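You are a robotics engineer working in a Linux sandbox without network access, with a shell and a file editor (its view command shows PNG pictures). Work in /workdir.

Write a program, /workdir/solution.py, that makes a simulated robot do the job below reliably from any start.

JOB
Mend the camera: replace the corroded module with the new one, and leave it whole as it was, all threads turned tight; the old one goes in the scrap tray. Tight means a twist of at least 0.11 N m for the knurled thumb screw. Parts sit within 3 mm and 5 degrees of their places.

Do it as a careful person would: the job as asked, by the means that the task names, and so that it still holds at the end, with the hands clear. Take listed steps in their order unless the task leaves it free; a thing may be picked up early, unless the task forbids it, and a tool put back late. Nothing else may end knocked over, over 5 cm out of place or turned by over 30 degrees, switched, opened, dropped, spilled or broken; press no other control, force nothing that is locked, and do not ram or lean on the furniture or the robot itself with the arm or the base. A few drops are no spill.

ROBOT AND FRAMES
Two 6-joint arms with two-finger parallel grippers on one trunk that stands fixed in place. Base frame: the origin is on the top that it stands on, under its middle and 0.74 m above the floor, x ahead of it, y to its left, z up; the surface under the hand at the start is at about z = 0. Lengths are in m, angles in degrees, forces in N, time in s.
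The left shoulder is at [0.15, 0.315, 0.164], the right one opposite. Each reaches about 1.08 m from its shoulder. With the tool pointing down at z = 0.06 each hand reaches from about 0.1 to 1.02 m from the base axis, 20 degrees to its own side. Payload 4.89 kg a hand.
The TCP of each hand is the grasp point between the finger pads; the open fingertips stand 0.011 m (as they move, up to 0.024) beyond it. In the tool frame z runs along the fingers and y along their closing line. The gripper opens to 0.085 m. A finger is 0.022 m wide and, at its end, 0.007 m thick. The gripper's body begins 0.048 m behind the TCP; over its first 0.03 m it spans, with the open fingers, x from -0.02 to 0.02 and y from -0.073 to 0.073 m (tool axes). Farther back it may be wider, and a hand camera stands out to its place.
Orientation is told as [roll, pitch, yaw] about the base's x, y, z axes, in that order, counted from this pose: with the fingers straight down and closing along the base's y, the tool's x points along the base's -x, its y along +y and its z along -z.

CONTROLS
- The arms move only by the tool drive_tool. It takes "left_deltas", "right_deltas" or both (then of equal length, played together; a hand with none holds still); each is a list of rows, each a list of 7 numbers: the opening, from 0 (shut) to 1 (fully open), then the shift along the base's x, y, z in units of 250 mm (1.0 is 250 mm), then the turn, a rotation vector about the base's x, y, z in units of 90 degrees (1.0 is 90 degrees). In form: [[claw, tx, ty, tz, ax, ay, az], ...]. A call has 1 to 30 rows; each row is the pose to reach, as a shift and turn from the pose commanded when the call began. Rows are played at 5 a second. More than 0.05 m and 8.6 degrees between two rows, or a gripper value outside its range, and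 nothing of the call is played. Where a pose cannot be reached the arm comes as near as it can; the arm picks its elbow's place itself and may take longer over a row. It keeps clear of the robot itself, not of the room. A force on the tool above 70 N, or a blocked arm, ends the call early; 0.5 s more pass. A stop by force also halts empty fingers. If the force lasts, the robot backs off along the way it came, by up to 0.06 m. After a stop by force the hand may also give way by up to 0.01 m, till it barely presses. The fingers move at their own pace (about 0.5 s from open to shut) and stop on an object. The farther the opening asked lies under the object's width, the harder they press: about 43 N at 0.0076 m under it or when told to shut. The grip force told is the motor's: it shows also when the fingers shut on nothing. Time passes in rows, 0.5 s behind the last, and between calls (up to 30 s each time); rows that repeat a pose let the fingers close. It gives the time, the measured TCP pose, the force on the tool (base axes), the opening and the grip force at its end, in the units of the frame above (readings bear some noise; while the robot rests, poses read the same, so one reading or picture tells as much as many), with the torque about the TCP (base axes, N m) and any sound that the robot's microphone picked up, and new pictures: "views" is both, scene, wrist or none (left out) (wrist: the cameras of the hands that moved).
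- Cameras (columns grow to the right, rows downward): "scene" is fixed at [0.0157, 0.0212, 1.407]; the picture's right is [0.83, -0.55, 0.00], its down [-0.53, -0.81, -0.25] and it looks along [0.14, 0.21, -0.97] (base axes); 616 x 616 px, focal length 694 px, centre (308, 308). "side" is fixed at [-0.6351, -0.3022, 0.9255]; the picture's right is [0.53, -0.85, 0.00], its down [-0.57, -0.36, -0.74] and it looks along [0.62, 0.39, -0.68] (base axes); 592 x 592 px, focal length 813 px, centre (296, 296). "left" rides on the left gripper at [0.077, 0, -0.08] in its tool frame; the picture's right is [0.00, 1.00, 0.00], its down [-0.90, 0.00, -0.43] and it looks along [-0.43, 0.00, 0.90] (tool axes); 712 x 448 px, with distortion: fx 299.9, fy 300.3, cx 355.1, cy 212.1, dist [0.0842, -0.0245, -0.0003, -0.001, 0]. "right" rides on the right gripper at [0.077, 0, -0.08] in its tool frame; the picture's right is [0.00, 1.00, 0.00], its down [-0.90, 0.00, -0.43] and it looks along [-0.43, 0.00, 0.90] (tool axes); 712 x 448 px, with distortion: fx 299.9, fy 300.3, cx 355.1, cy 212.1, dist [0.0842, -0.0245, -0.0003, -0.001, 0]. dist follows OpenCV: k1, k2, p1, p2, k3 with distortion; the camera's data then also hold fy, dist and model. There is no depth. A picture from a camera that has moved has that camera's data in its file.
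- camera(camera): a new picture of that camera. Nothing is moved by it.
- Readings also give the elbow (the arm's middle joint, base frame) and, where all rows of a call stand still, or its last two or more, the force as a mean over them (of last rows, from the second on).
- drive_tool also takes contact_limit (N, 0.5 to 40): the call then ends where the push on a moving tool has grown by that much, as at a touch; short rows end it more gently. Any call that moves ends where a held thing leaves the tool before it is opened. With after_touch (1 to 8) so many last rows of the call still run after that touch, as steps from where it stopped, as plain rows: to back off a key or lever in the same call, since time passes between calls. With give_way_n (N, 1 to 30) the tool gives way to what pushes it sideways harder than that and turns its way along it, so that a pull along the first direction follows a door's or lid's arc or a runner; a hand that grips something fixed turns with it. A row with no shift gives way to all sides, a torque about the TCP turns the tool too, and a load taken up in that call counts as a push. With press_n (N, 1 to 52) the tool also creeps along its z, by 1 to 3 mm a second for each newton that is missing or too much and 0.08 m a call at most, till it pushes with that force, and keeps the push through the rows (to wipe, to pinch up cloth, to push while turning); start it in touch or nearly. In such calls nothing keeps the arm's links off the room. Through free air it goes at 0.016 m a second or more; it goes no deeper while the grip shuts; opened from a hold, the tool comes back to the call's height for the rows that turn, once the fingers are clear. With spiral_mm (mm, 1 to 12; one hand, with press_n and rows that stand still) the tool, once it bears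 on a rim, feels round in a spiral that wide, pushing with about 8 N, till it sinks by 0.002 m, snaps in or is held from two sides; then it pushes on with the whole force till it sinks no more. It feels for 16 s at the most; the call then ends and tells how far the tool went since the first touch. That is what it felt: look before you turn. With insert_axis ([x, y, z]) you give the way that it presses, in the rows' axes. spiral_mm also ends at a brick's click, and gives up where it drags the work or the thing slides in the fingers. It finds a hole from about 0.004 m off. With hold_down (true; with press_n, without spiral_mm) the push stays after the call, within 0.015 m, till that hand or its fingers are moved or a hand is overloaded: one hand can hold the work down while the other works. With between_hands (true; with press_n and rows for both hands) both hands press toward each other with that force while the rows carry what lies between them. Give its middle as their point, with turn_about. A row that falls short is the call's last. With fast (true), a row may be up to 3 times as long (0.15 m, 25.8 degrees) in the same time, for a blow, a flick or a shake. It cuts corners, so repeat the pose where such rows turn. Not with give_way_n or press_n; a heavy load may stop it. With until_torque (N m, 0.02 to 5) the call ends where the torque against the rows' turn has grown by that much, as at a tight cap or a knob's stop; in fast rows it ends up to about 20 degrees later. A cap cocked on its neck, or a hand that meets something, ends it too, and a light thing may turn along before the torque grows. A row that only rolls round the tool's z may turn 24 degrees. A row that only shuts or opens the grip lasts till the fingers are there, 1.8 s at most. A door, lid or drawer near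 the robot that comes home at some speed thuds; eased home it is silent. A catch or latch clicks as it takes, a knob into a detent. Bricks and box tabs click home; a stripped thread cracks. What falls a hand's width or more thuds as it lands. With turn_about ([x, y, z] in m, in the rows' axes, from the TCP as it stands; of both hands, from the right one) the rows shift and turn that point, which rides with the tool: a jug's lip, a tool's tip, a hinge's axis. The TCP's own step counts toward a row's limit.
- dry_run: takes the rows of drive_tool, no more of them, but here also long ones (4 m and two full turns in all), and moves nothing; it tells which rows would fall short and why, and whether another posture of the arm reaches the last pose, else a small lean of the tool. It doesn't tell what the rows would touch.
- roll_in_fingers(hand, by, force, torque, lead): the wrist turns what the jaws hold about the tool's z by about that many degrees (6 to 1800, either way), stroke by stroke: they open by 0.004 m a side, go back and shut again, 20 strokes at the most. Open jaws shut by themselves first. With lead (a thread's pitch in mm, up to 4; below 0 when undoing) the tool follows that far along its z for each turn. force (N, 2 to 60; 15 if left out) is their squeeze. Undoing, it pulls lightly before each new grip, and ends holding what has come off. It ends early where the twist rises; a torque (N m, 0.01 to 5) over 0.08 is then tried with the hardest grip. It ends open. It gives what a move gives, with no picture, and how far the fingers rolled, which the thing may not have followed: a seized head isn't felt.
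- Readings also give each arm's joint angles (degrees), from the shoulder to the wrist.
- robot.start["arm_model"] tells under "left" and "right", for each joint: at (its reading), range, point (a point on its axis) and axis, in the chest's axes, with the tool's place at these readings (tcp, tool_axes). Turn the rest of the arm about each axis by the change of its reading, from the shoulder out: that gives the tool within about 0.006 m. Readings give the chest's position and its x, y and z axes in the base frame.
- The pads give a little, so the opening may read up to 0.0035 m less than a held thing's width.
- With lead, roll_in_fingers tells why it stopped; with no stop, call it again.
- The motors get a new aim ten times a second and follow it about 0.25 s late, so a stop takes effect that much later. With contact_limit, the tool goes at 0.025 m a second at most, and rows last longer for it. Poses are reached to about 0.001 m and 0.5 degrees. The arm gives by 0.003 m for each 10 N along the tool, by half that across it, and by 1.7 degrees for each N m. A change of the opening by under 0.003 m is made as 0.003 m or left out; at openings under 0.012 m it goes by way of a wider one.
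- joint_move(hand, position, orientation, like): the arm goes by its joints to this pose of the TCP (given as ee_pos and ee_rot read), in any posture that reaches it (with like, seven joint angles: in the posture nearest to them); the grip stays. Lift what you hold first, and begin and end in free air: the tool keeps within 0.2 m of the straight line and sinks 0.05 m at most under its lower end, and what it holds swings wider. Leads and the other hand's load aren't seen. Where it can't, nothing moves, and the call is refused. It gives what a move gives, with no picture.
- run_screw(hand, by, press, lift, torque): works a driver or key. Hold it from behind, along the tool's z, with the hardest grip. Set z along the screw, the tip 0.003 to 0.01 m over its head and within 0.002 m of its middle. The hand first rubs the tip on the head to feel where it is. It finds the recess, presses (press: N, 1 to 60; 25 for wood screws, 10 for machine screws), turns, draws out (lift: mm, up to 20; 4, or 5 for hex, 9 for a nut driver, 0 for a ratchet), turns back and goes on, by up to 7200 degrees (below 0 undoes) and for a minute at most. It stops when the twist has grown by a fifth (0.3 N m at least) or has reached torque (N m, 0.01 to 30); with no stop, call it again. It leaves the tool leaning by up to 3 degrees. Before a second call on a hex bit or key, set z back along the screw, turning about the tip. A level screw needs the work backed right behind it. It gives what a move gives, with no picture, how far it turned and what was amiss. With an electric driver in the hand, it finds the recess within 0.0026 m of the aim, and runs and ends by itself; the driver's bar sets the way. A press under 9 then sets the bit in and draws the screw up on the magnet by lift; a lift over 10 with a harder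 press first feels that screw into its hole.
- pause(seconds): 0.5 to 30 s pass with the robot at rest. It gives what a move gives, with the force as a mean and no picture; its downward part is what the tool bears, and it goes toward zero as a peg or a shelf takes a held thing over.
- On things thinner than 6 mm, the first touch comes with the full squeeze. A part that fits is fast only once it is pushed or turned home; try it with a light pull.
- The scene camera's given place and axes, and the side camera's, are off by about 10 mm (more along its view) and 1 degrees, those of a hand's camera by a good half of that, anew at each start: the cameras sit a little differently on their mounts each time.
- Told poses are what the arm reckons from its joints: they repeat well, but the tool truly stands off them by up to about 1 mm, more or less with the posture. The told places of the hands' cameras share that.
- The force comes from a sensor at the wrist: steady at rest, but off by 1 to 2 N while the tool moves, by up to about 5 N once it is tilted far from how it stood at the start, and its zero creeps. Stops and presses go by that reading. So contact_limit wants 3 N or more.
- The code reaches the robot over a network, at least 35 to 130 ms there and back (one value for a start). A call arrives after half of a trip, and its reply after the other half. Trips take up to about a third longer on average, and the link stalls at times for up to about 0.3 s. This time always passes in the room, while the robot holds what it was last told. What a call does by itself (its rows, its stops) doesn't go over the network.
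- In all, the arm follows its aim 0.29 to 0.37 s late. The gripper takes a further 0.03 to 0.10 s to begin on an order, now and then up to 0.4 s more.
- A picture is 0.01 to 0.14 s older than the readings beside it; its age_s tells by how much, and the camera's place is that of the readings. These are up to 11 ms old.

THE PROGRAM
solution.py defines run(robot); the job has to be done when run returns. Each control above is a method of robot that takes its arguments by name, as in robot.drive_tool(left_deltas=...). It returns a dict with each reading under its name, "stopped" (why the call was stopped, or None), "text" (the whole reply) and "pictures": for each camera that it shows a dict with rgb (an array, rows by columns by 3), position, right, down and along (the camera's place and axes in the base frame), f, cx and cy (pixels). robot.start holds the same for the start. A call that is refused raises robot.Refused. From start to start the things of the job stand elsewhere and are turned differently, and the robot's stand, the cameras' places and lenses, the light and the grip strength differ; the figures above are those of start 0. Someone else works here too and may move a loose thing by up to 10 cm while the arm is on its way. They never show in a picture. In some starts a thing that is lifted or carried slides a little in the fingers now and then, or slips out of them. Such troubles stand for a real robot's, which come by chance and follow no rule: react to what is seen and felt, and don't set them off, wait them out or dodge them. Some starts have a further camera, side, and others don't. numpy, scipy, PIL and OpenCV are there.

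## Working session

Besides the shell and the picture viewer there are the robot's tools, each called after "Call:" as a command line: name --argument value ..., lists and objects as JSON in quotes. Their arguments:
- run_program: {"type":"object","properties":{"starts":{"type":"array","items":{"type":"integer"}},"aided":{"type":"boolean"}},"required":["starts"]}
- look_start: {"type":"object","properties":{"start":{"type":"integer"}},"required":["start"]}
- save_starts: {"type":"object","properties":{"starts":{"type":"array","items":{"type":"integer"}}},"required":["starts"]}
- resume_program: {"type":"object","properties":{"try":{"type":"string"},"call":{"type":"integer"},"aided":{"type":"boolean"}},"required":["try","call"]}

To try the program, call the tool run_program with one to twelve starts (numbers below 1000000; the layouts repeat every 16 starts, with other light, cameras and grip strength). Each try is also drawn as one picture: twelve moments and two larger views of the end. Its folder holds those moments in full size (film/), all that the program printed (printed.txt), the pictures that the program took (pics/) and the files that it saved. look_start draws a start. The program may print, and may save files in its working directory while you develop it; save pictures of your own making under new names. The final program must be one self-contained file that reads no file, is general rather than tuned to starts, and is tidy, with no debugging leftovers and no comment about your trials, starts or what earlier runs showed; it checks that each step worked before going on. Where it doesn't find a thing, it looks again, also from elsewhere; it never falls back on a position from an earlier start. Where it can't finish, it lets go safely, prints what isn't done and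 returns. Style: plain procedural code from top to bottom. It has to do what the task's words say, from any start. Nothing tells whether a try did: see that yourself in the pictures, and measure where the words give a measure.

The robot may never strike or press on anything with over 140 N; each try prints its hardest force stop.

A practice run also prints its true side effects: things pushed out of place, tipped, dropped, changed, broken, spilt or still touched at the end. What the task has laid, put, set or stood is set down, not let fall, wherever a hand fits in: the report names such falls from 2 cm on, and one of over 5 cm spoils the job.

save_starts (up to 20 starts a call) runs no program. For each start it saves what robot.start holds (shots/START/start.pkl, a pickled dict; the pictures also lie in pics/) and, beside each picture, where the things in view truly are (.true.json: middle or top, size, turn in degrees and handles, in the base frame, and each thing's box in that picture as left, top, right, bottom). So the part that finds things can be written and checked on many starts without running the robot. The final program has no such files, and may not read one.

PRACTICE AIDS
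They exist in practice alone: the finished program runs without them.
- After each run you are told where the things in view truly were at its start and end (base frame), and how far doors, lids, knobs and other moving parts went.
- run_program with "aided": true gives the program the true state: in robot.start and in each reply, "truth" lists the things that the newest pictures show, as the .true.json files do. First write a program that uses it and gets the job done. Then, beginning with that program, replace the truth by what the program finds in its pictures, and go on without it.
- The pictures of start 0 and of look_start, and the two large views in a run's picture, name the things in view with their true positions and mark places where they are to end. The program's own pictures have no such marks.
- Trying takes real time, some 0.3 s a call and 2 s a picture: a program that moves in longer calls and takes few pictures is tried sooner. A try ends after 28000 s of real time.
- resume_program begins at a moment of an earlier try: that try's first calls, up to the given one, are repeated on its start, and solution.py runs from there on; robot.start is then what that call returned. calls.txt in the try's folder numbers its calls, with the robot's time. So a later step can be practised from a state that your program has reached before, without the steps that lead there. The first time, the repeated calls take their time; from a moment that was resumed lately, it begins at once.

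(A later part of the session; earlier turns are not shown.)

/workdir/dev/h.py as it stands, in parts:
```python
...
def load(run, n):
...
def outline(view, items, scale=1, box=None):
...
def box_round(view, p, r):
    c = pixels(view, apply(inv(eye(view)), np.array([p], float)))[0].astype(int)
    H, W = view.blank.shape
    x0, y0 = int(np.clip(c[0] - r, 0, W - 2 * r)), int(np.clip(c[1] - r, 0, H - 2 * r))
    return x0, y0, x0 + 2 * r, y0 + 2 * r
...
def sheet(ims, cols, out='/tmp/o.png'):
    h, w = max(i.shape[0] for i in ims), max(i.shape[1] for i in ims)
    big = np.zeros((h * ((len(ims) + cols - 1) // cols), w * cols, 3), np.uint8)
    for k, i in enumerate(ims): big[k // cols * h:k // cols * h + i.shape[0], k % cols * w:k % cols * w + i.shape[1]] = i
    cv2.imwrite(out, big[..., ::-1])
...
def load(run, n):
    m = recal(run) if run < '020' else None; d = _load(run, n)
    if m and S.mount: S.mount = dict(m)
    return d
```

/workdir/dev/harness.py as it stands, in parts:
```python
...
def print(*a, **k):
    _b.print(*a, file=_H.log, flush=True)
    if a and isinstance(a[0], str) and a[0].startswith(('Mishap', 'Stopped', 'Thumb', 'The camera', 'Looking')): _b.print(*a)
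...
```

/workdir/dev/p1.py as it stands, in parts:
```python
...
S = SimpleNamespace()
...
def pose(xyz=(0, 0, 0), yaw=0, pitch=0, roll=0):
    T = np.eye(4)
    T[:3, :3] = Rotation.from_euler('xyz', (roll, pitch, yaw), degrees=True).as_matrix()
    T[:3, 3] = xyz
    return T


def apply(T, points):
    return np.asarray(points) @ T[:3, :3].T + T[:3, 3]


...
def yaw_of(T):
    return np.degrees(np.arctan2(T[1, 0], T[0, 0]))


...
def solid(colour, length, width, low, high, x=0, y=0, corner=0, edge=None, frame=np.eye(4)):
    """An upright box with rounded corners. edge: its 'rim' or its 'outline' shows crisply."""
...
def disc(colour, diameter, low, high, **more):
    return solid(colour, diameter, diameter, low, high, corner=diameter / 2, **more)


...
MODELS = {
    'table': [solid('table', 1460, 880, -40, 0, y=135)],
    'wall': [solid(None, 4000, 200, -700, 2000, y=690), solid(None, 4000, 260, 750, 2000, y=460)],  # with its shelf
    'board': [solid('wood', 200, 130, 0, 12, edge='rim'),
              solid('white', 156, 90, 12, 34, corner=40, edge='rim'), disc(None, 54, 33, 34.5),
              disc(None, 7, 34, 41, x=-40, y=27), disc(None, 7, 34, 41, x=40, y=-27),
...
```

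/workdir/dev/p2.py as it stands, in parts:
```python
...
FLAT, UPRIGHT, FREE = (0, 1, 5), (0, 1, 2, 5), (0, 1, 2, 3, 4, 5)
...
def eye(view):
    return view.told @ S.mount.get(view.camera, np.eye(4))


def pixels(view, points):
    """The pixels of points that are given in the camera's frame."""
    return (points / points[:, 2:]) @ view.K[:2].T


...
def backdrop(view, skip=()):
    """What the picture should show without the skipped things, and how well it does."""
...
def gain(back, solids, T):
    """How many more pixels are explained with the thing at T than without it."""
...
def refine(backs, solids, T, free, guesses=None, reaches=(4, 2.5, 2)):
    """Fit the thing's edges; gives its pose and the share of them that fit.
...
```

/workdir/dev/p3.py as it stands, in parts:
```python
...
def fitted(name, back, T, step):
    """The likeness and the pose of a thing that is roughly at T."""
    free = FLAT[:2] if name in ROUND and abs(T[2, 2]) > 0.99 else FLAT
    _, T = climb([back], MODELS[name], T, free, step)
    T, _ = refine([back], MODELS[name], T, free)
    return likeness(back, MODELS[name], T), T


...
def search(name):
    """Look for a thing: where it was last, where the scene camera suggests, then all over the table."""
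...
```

Call:
resume_program --try "025_start55" --call 612 --aided true

```text
start 55: the program ran to its end; ended at 1237 s after 97 calls; force stops 0; side effects: dc screw0 on the floor; picture: runs/034_start55/film.png
truly, at the start (base frame, m): infrared lamp ring middle [0.225, -0.27, 0.053], turned -45.0 degrees; lens shroud middle [0.225, -0.27, 0.046], turned -45.0 degrees; dome cover middle [0.225, -0.27, 0.062], turned -45.0 degrees; new module middle [0.176, -0.393, 0.015], turned -48.0 degrees; knurled thumb screw middle [0.181, -0.226, 0.043], turned -45.0 degrees; knurled thumb screw middle [0.269, -0.314, 0.043], turned -45.0 degrees; corroded module middle [0.225, -0.27, 0.045], turned -45.0 degrees; scrap top [0.45, -0.314, 0.004], turned -51.0 degrees; leaflet middle [0.518, -0.085, 0.133], turned -48.0 degrees; scrap tray middle [0.45, -0.314, 0.013], turned -51.0 degrees
truly, at the end (base frame, m): infrared lamp ring middle [0.225, -0.271, 0.054], turned -44.0 degrees; lens shroud middle [0.225, -0.27, 0.046], turned -33.0 degrees; dome cover middle [0.225, -0.27, 0.062], turned -45.0 degrees; new module middle [0.225, -0.27, 0.046], turned 135.0 degrees; knurled thumb screw middle [-1.286, 2.035, -0.732], turned -5.0 degrees; knurled thumb screw middle [0.269, -0.314, 0.047], turned 87.0 degrees; corroded module middle [0.451, -0.313, 0.025], turned -15.0 degrees; scrap top [0.45, -0.314, 0.004], turned -51.0 degrees; scrap tray middle [0.45, -0.314, 0.013], turned -51.0 degrees; leaflet middle [0.518, -0.085, 0.133], turned -48.0 degrees
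0.4 0.9 0.6 [-0.   0.7 84.7] [-0.3 -1.1 -0.5] w56.5 [(-63, -1, 47, 0), (62, 0, 47, 0)] {(0, 0, 65, 1)} 
Mishap: the cover slipped out of the fingers
-0.1 -1.0 -0.3 [ 0.4 -1.  68.1] [-0.5  1.1 -1.7] w58.0 [(-63, -1, 47, 0), (62, 0, 47, 0)] {(0, -1, 65, 1)} stop
-0.4 -0.3 -0.4 [ 0.6  0.2 68.1] [ 1.1  0.  -1.2] w58.0 [(-63, -1, 47, 0), (62, 0, 47, 0)] {(0, -1, 65, 0)} 
0.2 -0.4 -0.3 [ 0.8 -0.3 68.1] [-0.1 -0.2 -1.5] w58.0 [(-63, -1, 47, 0), (62, 0, 47, 0)] {(0, -1, 65, 0)} 
0.2 -0.7 -0.0 [ 0.8 -0.3 68. ] [-0.9  0.9 -0.6] w58.0 [(-62, -1, 47, 0), (62, 0, 47, 0)] {(0, -1, 65, 1)} 
0.2 -0.2 0.1 [ 1.6 -0.2 68.6] [-0.4 -0.6  1. ] w58.0 [(-62, -1, 49, 3), (62, 0, 47, 0)] {(1, -1, 65, 3)} 
-0.9 -0.6 0.4 [ 0.2 -0.5 67.6] [-0.2  0.5 -0.5] w58.0 [(-63, -1, 47, 0), (61, -1, 47, 0)] {(0, -1, 64, 1)} 
-0.3 0.4 -0.4 [ 1.3  0.7 68.2] [ 0.4  0.8 -0.6] w58.0 [(-61, 6, 49, 3), (62, 0, 47, 0)] {(0, 0, 65, 2)} stop
back     [ -1.4   0.3 127.8] [-0.4  0.1 -0.1] w66.2 [(-65, 4, 49, 3), (62, 0, 47, 0)] {(0, -3, 65, 3)} 
at 62    [62.  -0.1 74.1] [-0.3  0.3  0.4] w36.4 [(-70, 20, 52, 3), (62, 0, 47, 0)] {(1, -1, 67, 4)} 
pinch    [61.9 -0.1 74.3] [-0.3  0.6  0.8] w16.9 [(-3031, 62, -708, 33), (62, 0, 47, 0)] {(0, -1, 62, 0)} 
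pinch    [61.9  0.  74.3] [-0.4 -0.2  0.6] w16.9 [(-2700, 553, -732, 90), (62, 0, 47, 0)] {(0, -1, 62, 0)} 
at -62   [-62.4   0.6  73.9] [ 0.1 -0.5  0.5] w36.4 [(-2700, 553, -732, 90), (62, 0, 47, 0)] {(0, -1, 62, 0)} 
pinch    [-62.4   0.7  73.9] [ 0.1 -0.4  0.9] w7.2 [(-2700, 553, -732, 90), (62, 0, 47, 0)] {(0, -1, 62, 0)} 
pinch    [-62.4   0.6  73.7] [-0.9  0.1  0.6] w6.1 [(-2700, 553, -732, 90), (62, 0, 47, 0)] {(0, -1, 62, 0)} 
left     [-62.6   0.2 129. ] [-0.2  0.6 -0.6] w36.0 [(-2700, 553, -732, 90), (62, 0, 47, 0)] {(0, -1, 62, 0)}
```

```bash
cd /workdir; cat > /tmp/a.py <<'E'
exec(open('/workdir/dev/h.py').read())
ims=[]
import os
for run in ('025_start48','025_start51','025_start53','025_start56'):
    best=None
    for n in range(1,14):
        d=load(run,n); v=d['view']
        if 'board' not in S.things or d['cam']=='scene': continue
        p=apply(S.things['board'],(-0.21,-0.033,0.018)); c=apply(inv(eye(v)),p)
        px=pixels(v,c[None])[0]
        if c[2]>0 and 90<px[0]<620 and 70<px[1]<380 and (best is None or c[2]<best[0]): best=(c[2],n)
    d=load(run,best[1]); v=d['view']; p=apply(S.things['board'],(-0.21,-0.033,0.018))
    ims.append(outline(v,[],3,box_round(v,p,100)))
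    print(run,best)
sheet(ims,2)
E
python3 /tmp/a.py; grep -n -B4 "Mishap" runs/025_start52/log.txt | cut -c1-200 | head -12;  grep -n -B3 "Mishap: the old" runs/025_start57/log.txt | cut -c1-200 | head
```

```text
025_start48 (np.float64(0.22975756272084882), 11)
025_start51 (np.float64(0.21654348650022864), 13)
025_start53 (np.float64(0.22633186614845435), 6)
025_start56 (np.float64(0.21979669327089596), 4)
126-   c94 251 r shift_part>pick>straight 9 [0.2246, -0.2697, 0.0643] [0.0, -0.1, 135.2] F [0.4, -0.2, 0.9] Tz 0.0 w 0.0744 
127-   c95 252 r shift_part>pick>set_fingers 3 [0.2245, -0.2698, 0.0644] [0.0, -0.1, 135.2] F [0.0, -0.1, 0.8] Tz -0.01 w 0.0581 
128-   c96 255 r pick>shift_by>straight 8 [0.2242, -0.2699, 0.0784] [0.0, -0.1, 135.2] F [-0.1, -0.1, -1.6] Tz -0.01 w 0.0581 
129-   c97 256 r shift_part>pick>straight 3 [0.2246, -0.2695, 0.1131] [0.0, -0.1, 135.2] F [0.3, 0.1, 0.2] Tz -0.02 w 0.0488 stopped in row 3 (right hand): the held thing left the tool
130:Mishap: the cover slipped out of the fingers
--
144-   c109 285 r shift_part>pick>straight 9 [0.224, -0.2697, 0.0649] [0.1, 0.0, -44.9] F [-0.1, 0.0, 0.7] Tz 0.0 w 0.0739 
145-   c110 287 r shift_part>pick>set_fingers 3 [0.224, -0.2697, 0.0652] [0.1, 0.0, -44.9] F [0.0, -0.2, 1.2] Tz 0.0 w 0.0581 
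146-   c111 289 r pick>shift_by>straight 8 [0.2234, -0.2698, 0.0693] [0.1, 0.2, -44.8] F [0.5, 0.1, 0.0] Tz 0.02 w 0.0581 stopped in row 6 (right hand): the force on the tool changed by as much as was
147-   c112 290 r shift_part>pick>straight 3 [0.2235, -0.2699, 0.0653] [0.1, 0.0, -44.9] F [0.7, -1.0, 2.2] Tz -0.01 w 0.0581 
148:Mishap: the cover is stuck
195-   c146 351 r pick>shift_by>straight 14 [0.2246, -0.2702, 0.0867] [0.0, 0.1, 134.8] F [-0.4, 0.1, -0.8] Tz 0.01 w 0.03 heard: pop
196-   c147 353 r shift_part>pick>straight 3 [0.2247, -0.2702, 0.1184] [0.0, 0.1, 134.8] F [0.0, 0.0, -0.9] Tz 0.01 w 0.03 
197-   c148 354 r shift_part>carry_to>go 10 [0.3283, -0.3012, 0.1385] [-0.1, 0.0, 134.9] F [0.0, 0.2, -0.2] Tz 0.01 w 0.0208 stopped in row 5 (right hand): the held thing left the tool
198:Mishap: the old module slipped out of the fingers
```

View /tmp/o.png

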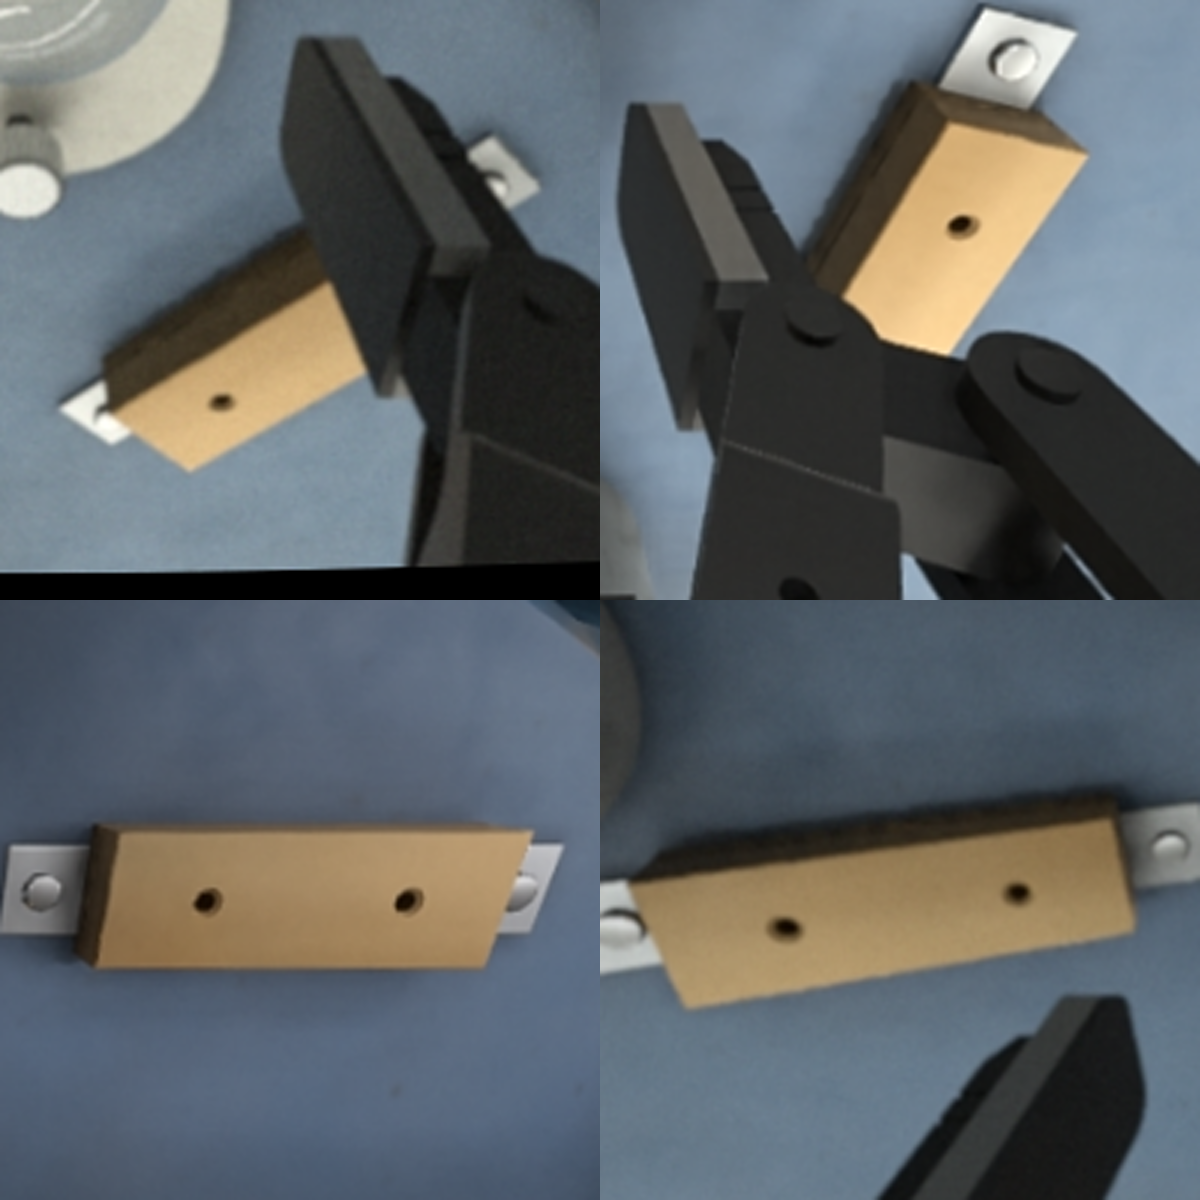

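```bash
cd /workdir; cat > /tmp/a.py <<'E'
exec(open('/workdir/dev/h.py').read())
import os
H=[solid('wood',100,34,0,18,edge='rim'),disc(None,7,18,18.1,x=-25,edge='rim'),disc(None,7,18,18.1,x=25,edge='rim')]
ims=[]
for run in sorted(os.path.basename(r) for r in glob.glob('/workdir/runs/02[15]_*')):
    try: st=pickle.load(open('/workdir/runs/%s/s05.pkl'%run,'rb'))[0]
    except Exception: continue
    views=[]
    for n in range(1,16):
        d=load(run,n); v=d['view']
        if 'board' not in S.things or d['cam']!=st['hands'][0] or S.held: continue
        S.mount=st['mount']; B=st['boards'][d['cam']]
        p=apply(B,(-0.21,-0.033,0.018)); c=apply(inv(eye(v)),p); px=pixels(v,c[None])[0]
        if 0<c[2]<0.33 and 70<px[0]<640 and 50<px[1]<400: views.append((backdrop(v,('fittings',)),c[2]))
    if not views: continue
    T,share=refine([b for b,_ in views],H,B@pose((-0.21,-0.033,0)),UPRIGHT if len(views)>2 else FLAT,reaches=(6,3,2))
    R=inv(B)@T
    print(run,len(views),'%.2f'%share,np.round(R[:3,3]*1000,1),'%.1f'%yaw_of(R), 'holder at', np.round(T[:2,3],2), st['hands'][0])
    b=min(views,key=lambda e:e[1])[0]
    if len(ims)<6: ims.append(outline(b.view,[(H,T,(255,0,0))],3,box_round(b.view,apply(T,(0,0,.018)),75)))
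sheet(ims,3)
E
python3 /tmp/a.py
```

```text
021_start32 2 0.97 [-210.6  -31.3    0. ] -0.2 holder at [0.28 0.37] left
021_start33 4 0.98 [-211.4  -32.5    0.8] -0.0 holder at [ 0.05 -0.14] right
021_start34 2 0.00 [-210.  -33.    0.] -0.0 holder at [0.08 0.41] left
021_start35 2 0.95 [-211.2  -32.5    0. ] 0.1 holder at [ 0.05 -0.14] right
021_start36 3 0.96 [-210.5  -32.3    0.6] 0.1 holder at [ 0.05 -0.14] right
021_start37 3 0.97 [-210.1  -32.8    1. ] -0.2 holder at [ 0.09 -0.18] right
021_start39 4 0.95 [-212.   -33.6    0.8] 0.1 holder at [ 0.05 -0.14] right
021_start41 3 0.96 [-211.7  -32.6    0.7] -0.0 holder at [ 0.05 -0.14] right
021_start42 3 0.94 [-209.4  -33.2    0.6] 0.3 holder at [ 0.05 -0.15] right
021_start43 3 0.95 [-210.6  -32.2    1.1] -0.2 holder at [0.35 0.44] left
021_start45 3 0.96 [-210.9  -32.5    0.5] -0.1 holder at [0.35 0.44] left
025_start48 4 0.96 [-211.8  -33.     0.9] -0.1 holder at [0.28 0.37] left
025_start50 2 0.00 [-210.  -33.    0.] -0.0 holder at [0.08 0.41] left
025_start51 3 0.96 [-210.7  -34.2    0.8] 0.1 holder at [ 0.05 -0.15] right
025_start52 4 0.96 [-210.8  -31.8    0.6] -0.0 holder at [ 0.05 -0.14] right
025_start53 3 0.97 [-210.1  -34.4    1.1] 0.1 holder at [ 0.09 -0.18] right
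025_start54 3 0.97 [-211.2  -33.3    0.7] 0.0 holder at [ 0.09 -0.18] right
025_start55 4 0.97 [-211.1  -32.8    0.5] 0.2 holder at [ 0.05 -0.14] right
025_start56 2 0.92 [-211.2  -32.9    0. ] 0.2 holder at [ 0.02 -0.11] right
025_start57 3 0.96 [-209.   -33.3    0.8] 0.1 holder at [ 0.05 -0.15] right
025_start60 3 0.89 [-208.7  -34.6    0.5] -0.0 holder at [0.35 0.44] left
025_start62 2 0.97 [-210.4  -34.1    0. ] -0.1 holder at [ 0.02 -0.11] right
025_start63 2 0.88 [-210.8  -32.8    0. ] -0.5 holder at [ 0.07 -0.36] right
```

View /tmp/o.png

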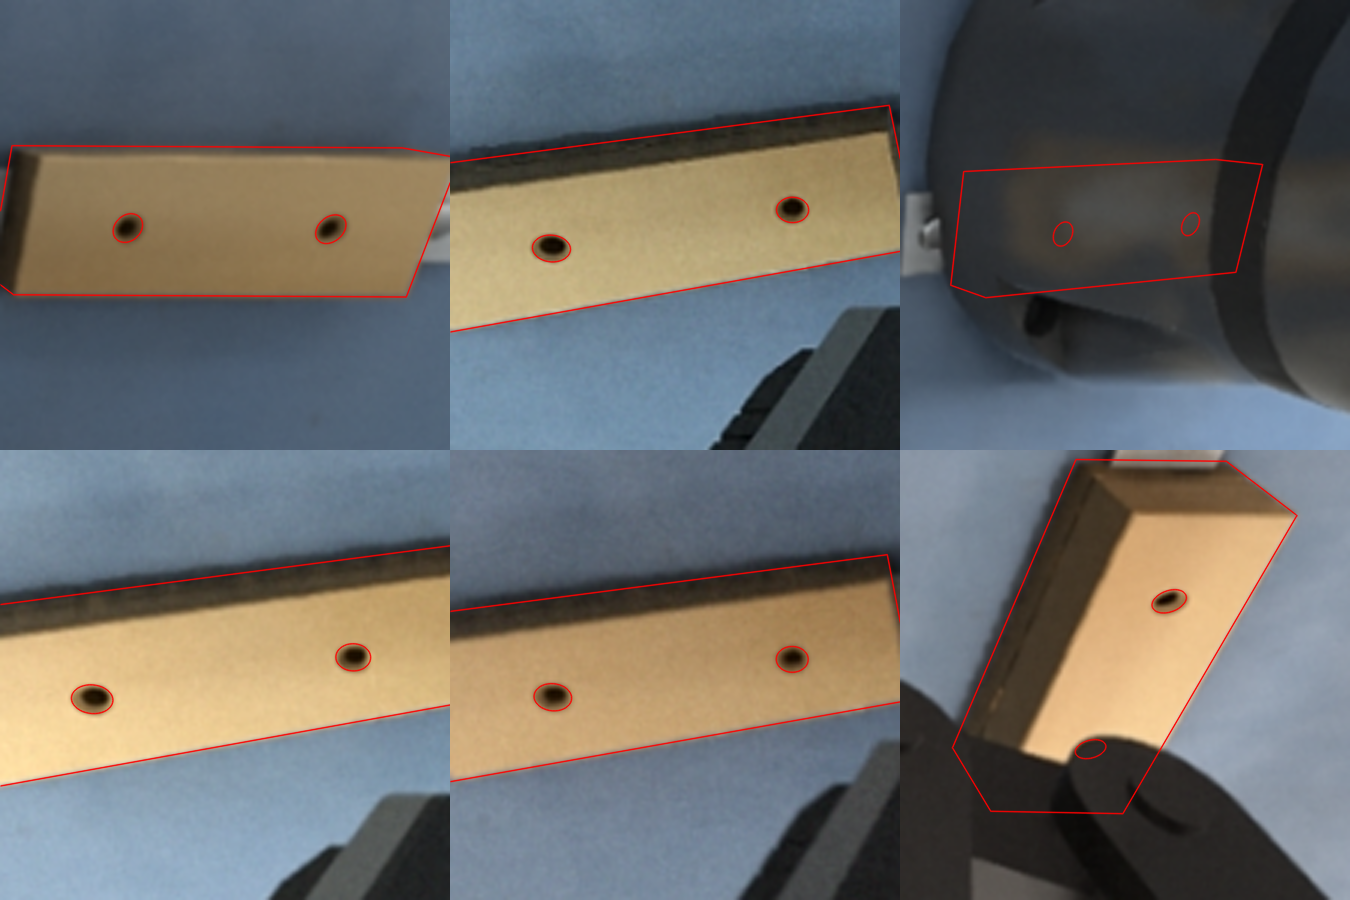

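```bash
cd /workdir; cat dev/plug.py; python3 dev/plug.py 025_start48 025_start50 025_start51 025_start52 025_start53 025_start54 025_start55 025_start56 025_start57 025_start60 025_start62 025_start63 | cut -c1-330; cat dev/mock.py; cat dev/mocks.sh
```

```text
import sys,re
for run in sys.argv[1:]:
    print('==',run); cur=[]
    for l in open('/workdir/runs/%s/log.txt'%run):
        m=re.search(r'(plug_in|is_fast)>shift_by>straight \d+ \[(.*?)\] \[.*?\] F \[(.*?)\]',l)
        if m:
            z=float(m[2].split(',')[2])*1000; f=[float(x) for x in m[3].split(',')]
            cur.append('%s%.1f/%.0f%s'%('^' if m[1]=='is_fast' else '',z-60,f[2],'!' if 'snap' in l else ''))
        elif "PLAN ('new module', 'seat')" in l and ' seat board' in l: print(' ',l.split(')')[1].split('board')[0]); seen=1
        elif 'EASED' in l and not cur: e=l.split()[1]
        elif 'PLUGGED' in l: print('    E%s'%e,' '.join(cur if len(cur)>12 or '!' in ''.join(cur) or '-v' in run else cur[:1]+cur[-3:]),'P'+l.split()[1]); cur=[]
        elif cur and ('let_go' in l or 'Mishap' in l): print('   ',' '.join(cur)); cur=[]
        if 'Mishap' in l and 'module' in l: print('  ',l.strip())
== 025_start48
   left lean 7 w 0.03 seat 
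    E4.7 6.3/4 6.3/6 6.1/9 5.3/10 4.8/13 4.8/15 1.6/11! 1.6/6 P0.0
    ^1.6/-4
== 025_start50
   left lean 7 w 0.03 seat 
    E6.0 6.9/4 6.5/30 6.4/33 6.5/3 P5.5
    E5.4 6.3/4 6.2/30 5.8/32 5.9/6 P4.9
    E4.9 5.8/2 5.8/6 5.8/12 5.8/15 5.8/18 5.8/24 5.7/27 5.7/30 5.5/32 3.9/33 2.9/33 1.7/33 0.2/33 -0.6/33 -0.6/7 P-1.5
    ^0.4/-0 ^1.0/0 ^2.5/-0 ^4.3/-0
   Mishap: the new module does not go into its seat
   left lean 7 w 0.03 seat 
   Mishap: the new module does not go into its seat
   left lean 7 w 0.03 seat 
    E5.8 7.9/4 7.8/30 7.7/34 7.7/8 P5.6
    E5.5 7.6/4 7.6/30 7.5/32 7.5/6 P5.4
    E5.5 7.6/2 7.5/30 7.4/33 7.4/8 P5.3
    E5.2 7.3/3 7.1/30 7.0/33 7.0/8 P4.9
    E4.8 6.9/4 6.9/7 6.9/14 6.9/16 6.8/19 6.8/25 6.8/29 6.7/30 6.5/33 5.6/33 3.7/34 2.7/34 1.3/34 0.3/34 0.3/8 P-1.8
    ^1.3/-0 ^2.0/-0 ^2.9/-0 ^5.0/-0
   Mishap: the new module does not go into its seat
   left lean 7 w 0.03 seat 
    E5.6 6.5/4 6.5/7 6.5/9 6.4/16 6.4/18 6.4/22 6.0/26 5.9/27 5.7/33 4.9/34 3.3/33 1.9/33 0.1/33 0.0/34 -0.3/39 -0.3/4 P-1.2
    ^-0.2/-2 ^-0.2/-5
   left lean 7 w 0.03 seat 
    E5.1 6.6/3 6.6/7 6.5/13 6.5/15 6.4/18 6.4/22 4.4/20 4.4/24 4.4/27 4.4/30 1.4/26! 1.5/3 P-0.1
    ^1.5/-3
== 025_start51
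   right lean 7 w 0.03 seat 
    E4.8 6.5/4 6.5/6 6.5/13 6.4/15 6.1/17 6.0/21 6.0/24 1.9/17! 1.7/2 P0.2
    ^1.7/-1 ^1.7/-7
== 025_start52
   right lean 7 w 0.03 seat 
    E3.9 5.7/3 5.7/6 4.8/11 4.6/13 4.2/16 1.2/10! 1.1/4 P-0.6
    ^1.1/-3
== 025_start53
   right lean 7 w 0.03 seat 
    E4.9 6.8/4 6.8/8 6.8/9 6.4/14 6.2/18 6.2/22 6.1/25 2.5/14! 2.1/5 P0.6
    ^2.1/-1 ^2.1/-5
== 025_start54
   right lean 7 w 0.03 seat 
    E4.4 6.0/3 6.0/7 5.5/11 5.4/12 3.2/10 2.3/11! 2.2/6 P0.7
    ^2.2/-4
== 025_start55
   right lean 7 w 0.03 seat 
   Mishap: the new module slipped out of the fingers
   right lean 7 w 0.03 seat 
    E6.1 7.4/3 7.3/31 7.2/34 7.2/5 P5.9
    E6.0 7.2/4 7.2/28 7.1/34 7.1/5 P5.8
    E5.7 7.0/4 7.0/30 6.9/34 6.9/8 P5.6
    E5.6 6.9/4 6.9/29 6.9/31 6.9/6 P5.6
    E5.7 7.0/4 6.9/30 6.8/34 6.6/6 P5.5
    E5.3 6.6/3 6.6/29 6.6/32 6.8/8 P5.3
    E5.3 6.6/3 6.5/27 6.5/32 6.7/5 P5.2
   Mishap: the new module does not go into its seat
   Mishap: the new module slipped out of the fingers
   right lean 7 w 0.03 seat 
    E6.1 7.6/4 7.5/30 7.3/33 7.4/7 P5.8
    E5.8 7.3/4 7.3/27 7.3/31 7.4/4 P5.8
    E5.9 7.4/3 7.3/30 7.2/33 7.2/7 P5.7
    E5.7 7.2/3 7.0/30 6.9/37 7.0/6 P5.4
    E5.5 7.0/3 6.9/28 6.8/33 6.9/4 P5.3
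    E5.4 6.9/3 6.9/27 6.6/31 6.7/5 P5.1
    E5.2 6.7/2 6.6/28 6.5/33 6.5/8 P5.0
   Mishap: the new module does not go into its seat
   right lean 7 w 0.03 seat 
    E5.5 7.1/4 7.1/6 7.0/12 6.9/14 6.6/17 6.5/21 6.5/24 4.4/22 1.8/18! 1.8/5 P0.2
    ^1.8/-5
== 025_start56
   Mishap: the hand was held up while lifting the new module
   right lean 14 w 0.03 seat 
    E6.1 7.7/4 7.5/29 7.5/32 7.6/6 P5.9
    E5.9 7.5/3 7.4/29 7.3/33 7.4/8 P5.7
    E5.6 7.2/4 7.0/31 6.9/33 7.0/8 P5.3
    E5.2 6.8/4 6.8/31 6.7/31 6.8/6 P5.1
    E5.1 6.7/4 6.6/30 6.7/32 6.8/6 P5.1
    E5.3 6.9/4 6.8/31 6.8/34 6.9/8 P5.2
    E5.0 6.6/4 6.6/30 6.6/32 6.7/5 P5.0
   Mishap: the new module does not go into its seat
   right lean 14 w 0.03 seat 
    E4.9 7.4/4 7.4/7 7.3/13 7.0/15 6.0/16 6.0/20 3.2/14! 2.6/2 P0.7
    ^2.6/-4
== 025_start57
   Mishap: the old module slipped out of the fingers
   right lean 14 w 0.03 seat 
    E5.2 7.2/2 7.2/4 7.2/11 7.1/14 7.0/17 7.0/20 6.8/26 3.2/16! 2.3/1 P1.2
    ^2.3/-6
== 025_start60
   left lean 7 w 0.03 seat 
    E6.3 7.9/4 7.6/31 7.3/33 7.4/8 P5.7
    E5.8 7.4/4 7.2/30 6.9/32 6.9/9 P5.3
    E5.3 6.8/5 6.7/30 6.4/33 6.4/8 P4.8
    E4.7 6.3/4 6.2/7 6.2/14 6.2/16 6.2/19 6.1/26 6.1/27 6.0/30 5.8/32 4.5/33 3.4/33 1.7/33 1.0/33 -0.7/34 -0.7/9 P-2.3
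    ^0.2/1 ^1.4/1 ^3.1/0 ^4.0/0 ^4.9/1
   Mishap: the new module does not go into its seat
   left lean 7 w 0.03 seat 
    E5.0 7.2/4 7.2/8 6.9/13 6.8/15 6.4/17 6.4/22 4.1/17 2.3/16! 2.2/5 P0.1
    ^2.3/-4
== 025_start62
   right lean 7 w 0.03 seat 
    E5.0 6.7/5 6.7/8 6.6/14 6.3/15 6.2/19 6.2/22 4.7/22 4.6/24 1.9/21! 1.9/2 P0.2
    ^1.9/-1 ^1.9/-5
== 025_start63
   right lean 0 w 0.03 seat 
   right lean 0 w 0.03 seat 
    E5.1 6.2/3 6.2/6 6.2/10 6.1/15 5.8/18 5.7/21 1.8/12! 1.1/2 P0.7
    ^1.1/-3
"""A kinematic stand-in for the robot, to try the program's logic offline.  mock.py START.. [slip=K] [move=K] [seed=N] [-v]"""
import sys, pickle, json, time, traceback
SRC = ''.join(open('/workdir/dev/p%d.py' % k).read() for k in (1, 2, 3))
exec(SRC)
np.set_printoptions(precision=3, suppress=True, linewidth=200)
RGB = {'table': (85, 105, 128), 'wood': (190, 150, 90), 'white': (190, 188, 180), 'dark': (42, 42, 40), 'metal': (160, 160, 160), 'green': (20, 75, 35), 'red': (160, 45, 45), 'rust': (110, 70, 35), 'any': (170, 165, 150), 'hollow': (16, 16, 15), None: (120, 120, 122)}
def layout(s):
    d = pickle.load(open('/workdir/shots/%d/start.pkl' % s, 'rb')); T = {}
    for c in d['pictures']:
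        for t in json.load(open('/workdir/shots/%d/pics/000_%s.true.json' % (s, c)))['things']: T[t['name']] = t
    T.setdefault('leaflet', dict(centre=[-0.31, -0.02, 0], yaw=105))
    return d, T
class Refused(Exception): pass
class Mock:
    Refused = Refused
    def __init__(s, n, o):
        d, T = layout(n); s.d, s.o, s.rng = d, o, np.random.default_rng(o.get('seed', 0) + n)
        flat = lambda t, z=0: pose((*t.get('centre', t.get('top'))[:2], z), t['yaw'])
        B = flat(T['dome cover']); s.B = B
        if (inv(B) @ flat(T['leaflet']))[1, 3] < 0: B = s.B = B @ pose(yaw=180)
        s.W = {k: B for k in ('table', 'board', 'fittings', 'wall')}
        s.W.update({k: B @ pose((0, 0, z)) for k, z in SEATS.items()})
        s.W.update({'tray': flat(T['scrap']), 'leaflet': flat(T['leaflet']), 'new module': flat(T['new module'], 0.015) @ pose(pitch=90), 'stand': np.eye(4)})
        if o.get('flip'): s.W['new module'] = s.W['new module'] @ pose(yaw=90)
        s.cmd = {h: pose(d[h + '_ee_pos'], *d[h + '_ee_rot'][::-1]) @ FINGERS_DOWN for h in SIDES}
        s.act = dict(s.cmd); s.w = {h: OPEN for h in SIDES}; s.held = None; s.und = {x: 0.0 for x in SCREWS}
        s.t = 0; s.calls = 0; s.F = np.zeros(3); s.Tz = 0; s.screw = None; s.picks = 0; s.warn = {}; s.plug = True; s.carried = 0; s.looks = 0
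        s.start = dict(d); s.start['pictures'] = {c: d['pictures'][c] for c in d['pictures'] if c in ('scene', 'side')}
    def note(s, *a):
        if s.o.get('v'): print('    [mock]', *a)
    def reply(s, stopped=None, text=''):
        r = dict(t=s.t, stopped=stopped, text=text + "on the row's line" * (stopped == 'touch'))
        for h in SIDES:
            T = s.act[h] @ inv(FINGERS_DOWN); r[h + '_ee_pos'] = T[:3, 3].tolist(); r[h + '_ee_rot'] = Rotation.from_matrix(T[:3, :3]).as_euler('xyz', degrees=True).tolist()
            r[h + '_force'] = s.F.tolist(); r[h + '_torque'] = [0, 0, s.Tz]; r[h + '_gripper_width'] = s.w[h]; r[h + '_joint angles'] = s.d[h + '_joint angles']
        return r
    def floor(s, name, T):
        p = (inv(s.B) @ T)[:3, 3]; low = corners_of(name, T)[:, 2].min() - T[2, 3]
        if np.hypot(*p[:2]) < 0.004 and T[2, 2] > 0.99:
            if name in MODULES and abs(wrapped(yaw_of(T) - yaw_of(s.B), 180)) > 8: return SEATS[name] + 0.008
            return SEATS[name]
        if abs(p[0]) < 0.1 and abs(p[1]) < 0.065: return 0.066 - low
        q = (inv(s.W['tray']) @ T)[:3, 3]
        for k in ('cover', 'shroud', 'ring', 'new module', 'old module'):
            if k != name and norm((s.W[k] - T)[:2, 3]) < 0.03: return corners_of(k, s.W[k])[:, 2].max() - low
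        return (0.004 if abs(q[0]) < 0.05 and abs(q[1]) < 0.035 else 0.025 if abs(q[0]) < 0.08 and abs(q[1]) < 0.065 else 0) - low
    def rest(s, name):
        T = s.W[name]; fall = T[2, 3] - s.floor(name, T); s.W[name] = nudged(T, -fall * UP)
        if fall > 0.02: s.warn['fall ' + name] = round(fall, 3)
    def spot(s, name, T, r):
        for _ in range(300):
            a = s.rng.uniform(0, 6.28); N = nudged(T, np.array([np.cos(a), np.sin(a), 0]) * s.rng.uniform(0.2, 1) * r * (1 + _ / 50), UP * s.rng.uniform(-1, 1) * s.o.get('turn', 0))
            N[2, 3] -= corners_of(name, N)[:, 2].min()
            P = corners_of(name, N) * (1, 1, 0) + 0.004 * UP
            if s.dist(np.c_[P, np.zeros(len(P))], (name, 'table')).min() > 0.012 and abs((inv(s.B) @ N)[1, 3] - 0.1) < 0.36: return N
        return T
    def dist(s, balls, skip):
        keep = S.things; S.things = {k: v for k, v in s.W.items() if k not in skip}; s.names = list(S.things)
        h = S.hand; room = surroundings(h); S.things = keep
        return distances(room, balls) + room.berths[:, None]
    def fingers(s, h, w):
        T = s.act[h]
        if s.held and s.held[2] == h:
            if w > s.w[h]: name = s.held[0]; s.held = None; s.rest(name); s.note('released', name, (inv(s.B) @ s.W[name])[:3, 3])
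            else: return
        s.screw = None
        if w < 0.016 and close(s.W['cover'], s.B @ pose((0, 0, 0.034)), 0.002, 181):
            for x in SCREWS:
                if norm(apply(s.B, (x, 0, 0.073)) - T[:3, 3]) < 0.007: s.screw, s.w[h] = x, 0.0165; return
        for name in SEATS:
            if norm((s.W[name] - T)[:3, 3]) < 0.06:
                for g in GRIPS[name]:
                    if w < g.width <= s.w[h] + 0.001 and close(s.W[name] @ g.tool, T, 0.006, 12):
                        s.w[h] = g.width; s.held = (name, inv(T) @ s.W[name], h); s.picks += 1; s.carried = 0; s.note('gripped', name); return
        s.w[h] = w
    def drive_tool(s, contact_limit=None, until_torque=None, press_n=None, spiral_mm=None, insert_axis=None, **k):
        (key, rows), = k.items(); h = key.split('_')[0]; T0, last = s.cmd[h], np.zeros(7); s.calls += 1; s.t += 0.6
        if not 1 <= len(rows) <= 30: raise Refused('rows %d' % len(rows))
        for r in np.array(rows):
            step = (Rotation.from_rotvec(r[4:] * 90, degrees=True) * Rotation.from_rotvec(last[4:] * 90, degrees=True).inv()).as_rotvec(degrees=True)
            if not 0 <= r[0] <= 1 or norm(r[1:4] - last[1:4]) * 0.25 > 0.05 or norm(step) > (24 if norm(np.cross(step, T0[:3, 2])) < 0.5 else 8.6): raise Refused('row too long %s %s' % (r, last))
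            last = r
        if s.o.get('move') == s.calls or s.o.get('moves') and s.rng.uniform() < s.o['moves'] / 1000:
            loose = [n for n in ('tray', 'new module', 'cover', 'shroud', 'ring') if s.W[n][2, 3] < 0.022 and not (s.held and s.held[0] == n) and norm((s.W[n] - s.act[h])[:3, 3]) > 0.09
                     and not (n == 'tray' and norm((s.W[n] - s.W['old module'])[:2, 3]) < 0.06)]
            if loose: n = s.rng.choice(loose); s.W[n] = s.spot(n, s.W[n], 0.1); s.warn['moved %s %d' % (n, s.calls)] = 1; s.note('MOVED', n)
        if press_n:
            s.t += 12; name = s.held[0]; p = (inv(s.B) @ s.W[name])[:3, 3]
            return s.reply('spiral')
        for r in np.array(rows):
            s.t += 0.2; T = nudged(T0, r[1:4] * 0.25, r[4:] * 90); j = inverse(h, T)
            if j is None: s.warn['unreachable'] = s.calls; return s.reply(None, 'out of reach')
            s.fingers(h, r[0] * OPEN); before = s.act[h]; s.cmd[h] = s.act[h] = T; s.F = np.zeros(3); s.Tz = 0
            if s.screw is not None:
                x = s.screw; s.und[x] = min(s.und[x] + difference(before, T)[1][2], 6.2 * 360); s.Tz = max(-s.und[x], 0) * 0.07 / 30
                if s.und[x] < 6.1 * 360 and T[2, 3] > 0.0775 and contact_limit: return s.reply('touch')
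                if until_torque and s.Tz > until_torque: return s.reply('torque')
            if s.held and s.held[2] == h:
                name = s.held[0]; P = T @ s.held[1]; z = s.floor(name, P); over = z - P[2, 3]
                fast = (name in MODULES and abs(s.W[name][2, 3] - 0.045) < 1e-4 and abs(z - 0.045) < 1e-4 and over > -0.005) or (name == 'cover' and max(6.1 * 360 - u for u in s.und.values()) > 1 and s.W[name][2, 3] > 0.033)
                if over > 0 or fast:
                    s.act[h] = nudged(T, over * UP); s.F = over * 3300 * UP; P = s.act[h] @ s.held[1]
                s.carried += norm((P - s.W[name])[:3, 3]); s.W[name] = P
                if contact_limit and abs(s.F[2]) > contact_limit: s.cmd[h] = nudged(s.act[h], -0.0005 * UP * np.sign(s.F[2])); s.F = np.sign(s.F) * 1.5; return s.reply('touch')
                if abs(s.F[2]) > 70: s.warn['force'] = s.calls; s.cmd[h] = s.act[h]; return s.reply('force')
                if s.o.get('slip') == s.picks and s.carried > s.o.get('after', 150) / 1000 and not s.warn.get('slipped'):
                    s.warn['slipped'] = name; s.held = None; s.w[h] = r[0] * OPEN
                    R = resting(name, P, P[:3, 3] * (1, 1, 0), [0])[0] if name not in MODULES else pose(P[:3, 3], s.rng.uniform(0, 360)) @ RESTS[name][s.rng.integers(3)]
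                    s.W[name] = s.spot(name, R, 0.04); s.note('SLIPPED', name)
                if s.o.get('slide') == s.picks and s.carried > 0.1 and not s.warn.get('slid'):
                    s.warn['slid'] = name; s.held = (name, pose((s.rng.choice([-1, 1]) * 0.006, 0, 0.003)) @ s.held[1], h)
            if not s.held and contact_limit and 0.06 < s.w[h] < 0.07 and close(s.W['cover'], s.B @ pose((0, 0, 0.034)), 0.004, 181) and apply(T, (0, 0, fingertips(s.w[h])))[2] < 0.0415: s.cmd[h] = s.act[h] = before; return s.reply('touch')
            balls = np.vstack(arm_balls(h, j, s.w[h])[3:])
            g = s.dist(balls, [s.held[0]] if s.held else []).min(1)
            for n, v in zip(s.names, g):
                if v < -0.0025 and not (n == 'cover' and s.w[h] < 0.04):
                    if contact_limit: s.cmd[h] = s.act[h] = before; return s.reply('touch')
                    s.warn['hit ' + n] = (s.calls, round(v, 3))
        return s.reply(None, 'snap' * bool(s.held and s.held[0] == 'new module' and abs(s.W['new module'][2, 3] - 0.045) < 1e-4 and s.F[2] > 0))
    def camera(s, camera):
        s.calls += 1; s.looks += 1; s.t += 0.1; p = dict(s.d['pictures'][camera]); p.pop('dist', None)
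        if camera in SIDES:
            C = s.act[camera] @ np.array([[0, -0.9024, -0.431, 0.077], [1, 0, 0, 0], [0, -0.431, 0.9024, -0.08], [0, 0, 0, 1]])
            p.update(position=C[:3, 3], right=C[:3, 0], down=C[:3, 1], along=C[:3, 2])
        told = np.eye(4); told[:3] = np.c_[p['right'], p['down'], p['along'], p['position']]
        H, Wd = p['rgb'].shape[:2]; K = np.array([[2 * p['f'], 0, 2 * p['cx'] + 0.5], [0, 2 * p.get('fy', p['f']), 2 * p['cy'] + 0.5], [0, 0, 1]])
        v = SimpleNamespace(camera='x', told=told @ pose((0.004, -0.006, 0.005), 0.5, 0.4, -0.3), K=K, blank=np.zeros((2 * H, 2 * Wd), bool))
        im = np.full((2 * H, 2 * Wd, 3), 150, np.uint8)
        for n in sorted([k for k in s.W if k != 'wall'], key=lambda n: 1 if s.held and s.held[0] == n else 0.001 if n in ('leaflet', 'stand') else corners_of(n, s.W[n])[:, 2].max() - 0.02 * (n in MODULES)):
            sh, box = paint(v, MODELS[n], s.W[n], 0); m = sh >= 0
            im[box][m] = np.array([RGB[x.colour] if n != 'ring' else [(16, 62, 28), (22, 80, 38), (25, 35, 40), (25, 35, 40)][k] for k, x in enumerate(MODELS[n])] + [(70, 88, 108)], np.uint8)[sh[m]]
            if n == 'ring' and apply(inv(s.W[n]), eye(v)[:3, 3])[2] > 0.01:
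                for a in range(0, 360, 30):
                    sh, box = paint(v, [disc('any', 4, 9.6, 10.5, x=13, frame=pose(yaw=a))], s.W[n], 0); im[box][sh >= 0] = (120, 90, 130)
        p['rgb'] = cv2.resize(im, (Wd, H), interpolation=cv2.INTER_AREA)
        if s.o.get('save'): cv2.imwrite('/tmp/mock%03d.png' % s.looks, p['rgb'][..., ::-1])
        return dict(pictures={camera: p})
if __name__ == '__main__':
    o = {a.split('=')[0]: int(a.split('=')[1]) for a in sys.argv[1:] if '=' in a}; o['v'] = '-v' in sys.argv
    import builtins
    for n in [int(a) for a in sys.argv[1:] if a.isdigit()]:
        out = []
        def print(*a): out.append(' '.join(map(str, a))); o['v'] and builtins.print(*a)
        plans = []
        if '_plan' not in globals(): _plan = plan
        def plan(*a):
            r = _plan(*a); plans.append('%s:%s%d' % (a[0][:3], r[0][0], r[1].lean) + ('e' if r[1].width == 0.042 else '')); return r
        if '_locate' not in globals(): _locate = locate
        def locate(name, *a):
            r = _locate(name, *a); d = difference(m.W[name], r[1] if r[1] is not None else np.eye(4))
            o['v'] and builtins.print('    LOCATE', name, '%.2f' % r[0], 'err', d[0] * 1000, d[1], 'true', (inv(m.B) @ m.W[name])[:3, 3]); return r
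        if '_check_hold' not in globals(): _check_hold = check_hold
        def check_hold(view, finely):
            a = difference(m.W[S.held.name], held_pose()); _check_hold(view, finely); d = difference(m.W[S.held.name], held_pose())
            o['v'] and builtins.print('    HOLD', S.held.name, finely, 'err', a[0] * 1000, a[1], '->', d[0] * 1000, d[1])
        if '_fitted' not in globals(): _fitted = fitted
        def fitted(name, *a):
            r = _fitted(name, *a); d = difference(m.W[name], r[1])
            o['v'] and builtins.print('    FIT', name, '%.2f' % r[0], 'err', d[0] * 1000, d[1], 'pic', m.looks); return r
        vars(S).clear(); m = Mock(n, o); t = time.time()
        try: run(m)
        except Exception: out.append('CRASH ' + ' '.join(traceback.format_exc()[-400:].split()))
        ok = all(close(m.W[k], m.B @ pose((0, 0, SEATS[k])), 0.004, 181) for k in SEATS if k != 'old module') and norm((m.W['tray'] - m.W['old module'])[:2, 3]) < 0.04 and max(m.und.values()) < -50 and not m.held
        builtins.print(n, 'OK' if ok else 'FAIL', 't=%d calls=%d looks=%d cpu=%d' % (m.t, m.calls, m.looks, time.time() - t), ' '.join(p for p in plans if p[-2:] not in ('l0', 'r0') or p[4] != S.hands[0][0]), m.warn or '', *[l for l in out if not l.startswith(('Done', 'Thumb', 'The camera is'))], flush=True)
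#!/bin/bash
export OMP_NUM_THREADS=1; cd /workdir
(timeout 570 python3 dev/mock.py 0 1 2 3 4 5 6 7 "$@" > /tmp/m1.txt 2>&1 &  timeout 570 python3 dev/mock.py 8 9 10 11 12 13 14 15 "$@" > /tmp/m2.txt 2>&1; wait); cat /tmp/m1.txt /tmp/m2.txt | sed 's/Not done.*//; s/Mishap: /M:/g; s/np.float64//g' | cut -c1-${W:-260}
```

```bash
cd /workdir; cat > /tmp/a.py <<'E'
exec(open('/workdir/dev/h.py').read())
import os,re
ims=[]
for run in sorted(os.path.basename(r) for r in glob.glob('/workdir/runs/025_*')):
    log=open('/workdir/runs/%s/log.txt'%run).read().split('\n'); out=[]; n=None
    for l in log:
        m=re.search(r'pic v(\d+)',l)
        if m: n=int(m[1])
        m=re.search(r'FIT new module like (\S+) \[(.*?)\] z\(\[(.*?)\]\)',l)
        if m and float(m[1])>0.5 and abs(float(m[3].split()[2]))<0.3 and n not in [o[0] for o in out]:
            d=load(run,n)
            if 'new module' not in S.things or 'survey' in ' '.join(d['who']) or abs(S.things['new module'][2,2])>0.5: continue
            b=backdrop(d['view'],('new module',)); 
            like,T=fitted('new module',b,S.things['new module'],0.003)
            if like<0.55: continue
            g=gain(b,MODELS['new module'],T)-gain(b,MODELS['new module'],T@pose(yaw=90))
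            up=abs(T[2,0])>0.5
            out.append((n,'x' if up else 'y',int(g if up else -g)))
            if len(ims)<24 and len(out)<3: ims.append(outline(d['view'],[(MODELS['new module'][:1],T,(255,0,0))],2,box_round(d['view'],T[:3,3],55)))
    print(run,' '.join('%d%s%+d'%o for o in out))
sheet(ims,6)
E
python3 /tmp/a.py
```

```text
025_start48 8x+36 19x+19 20x+0
025_start50 8y+0 26y+0 27y+0
025_start51 8x+1 19x-15 20x-43 22x+33 23x-3 28x+13
025_start52 8x+0 22x+25 23x+0
025_start53 8x-4 19x+25 20x+55
025_start54 8x-3 19x+27 20x+43
025_start55 8x-27 19x+8 20x+0 22x+0 23x+9 24x+0
025_start56 8y+23 19y+26 20y+33 22y+10 23y+0
025_start57 30x+16 31x+46
025_start60 8y+16 19y+9 20y+0
025_start62 8x+11 19x+26 20x+0
025_start63 8x+78 19x+12 27x+18 28x+0
```

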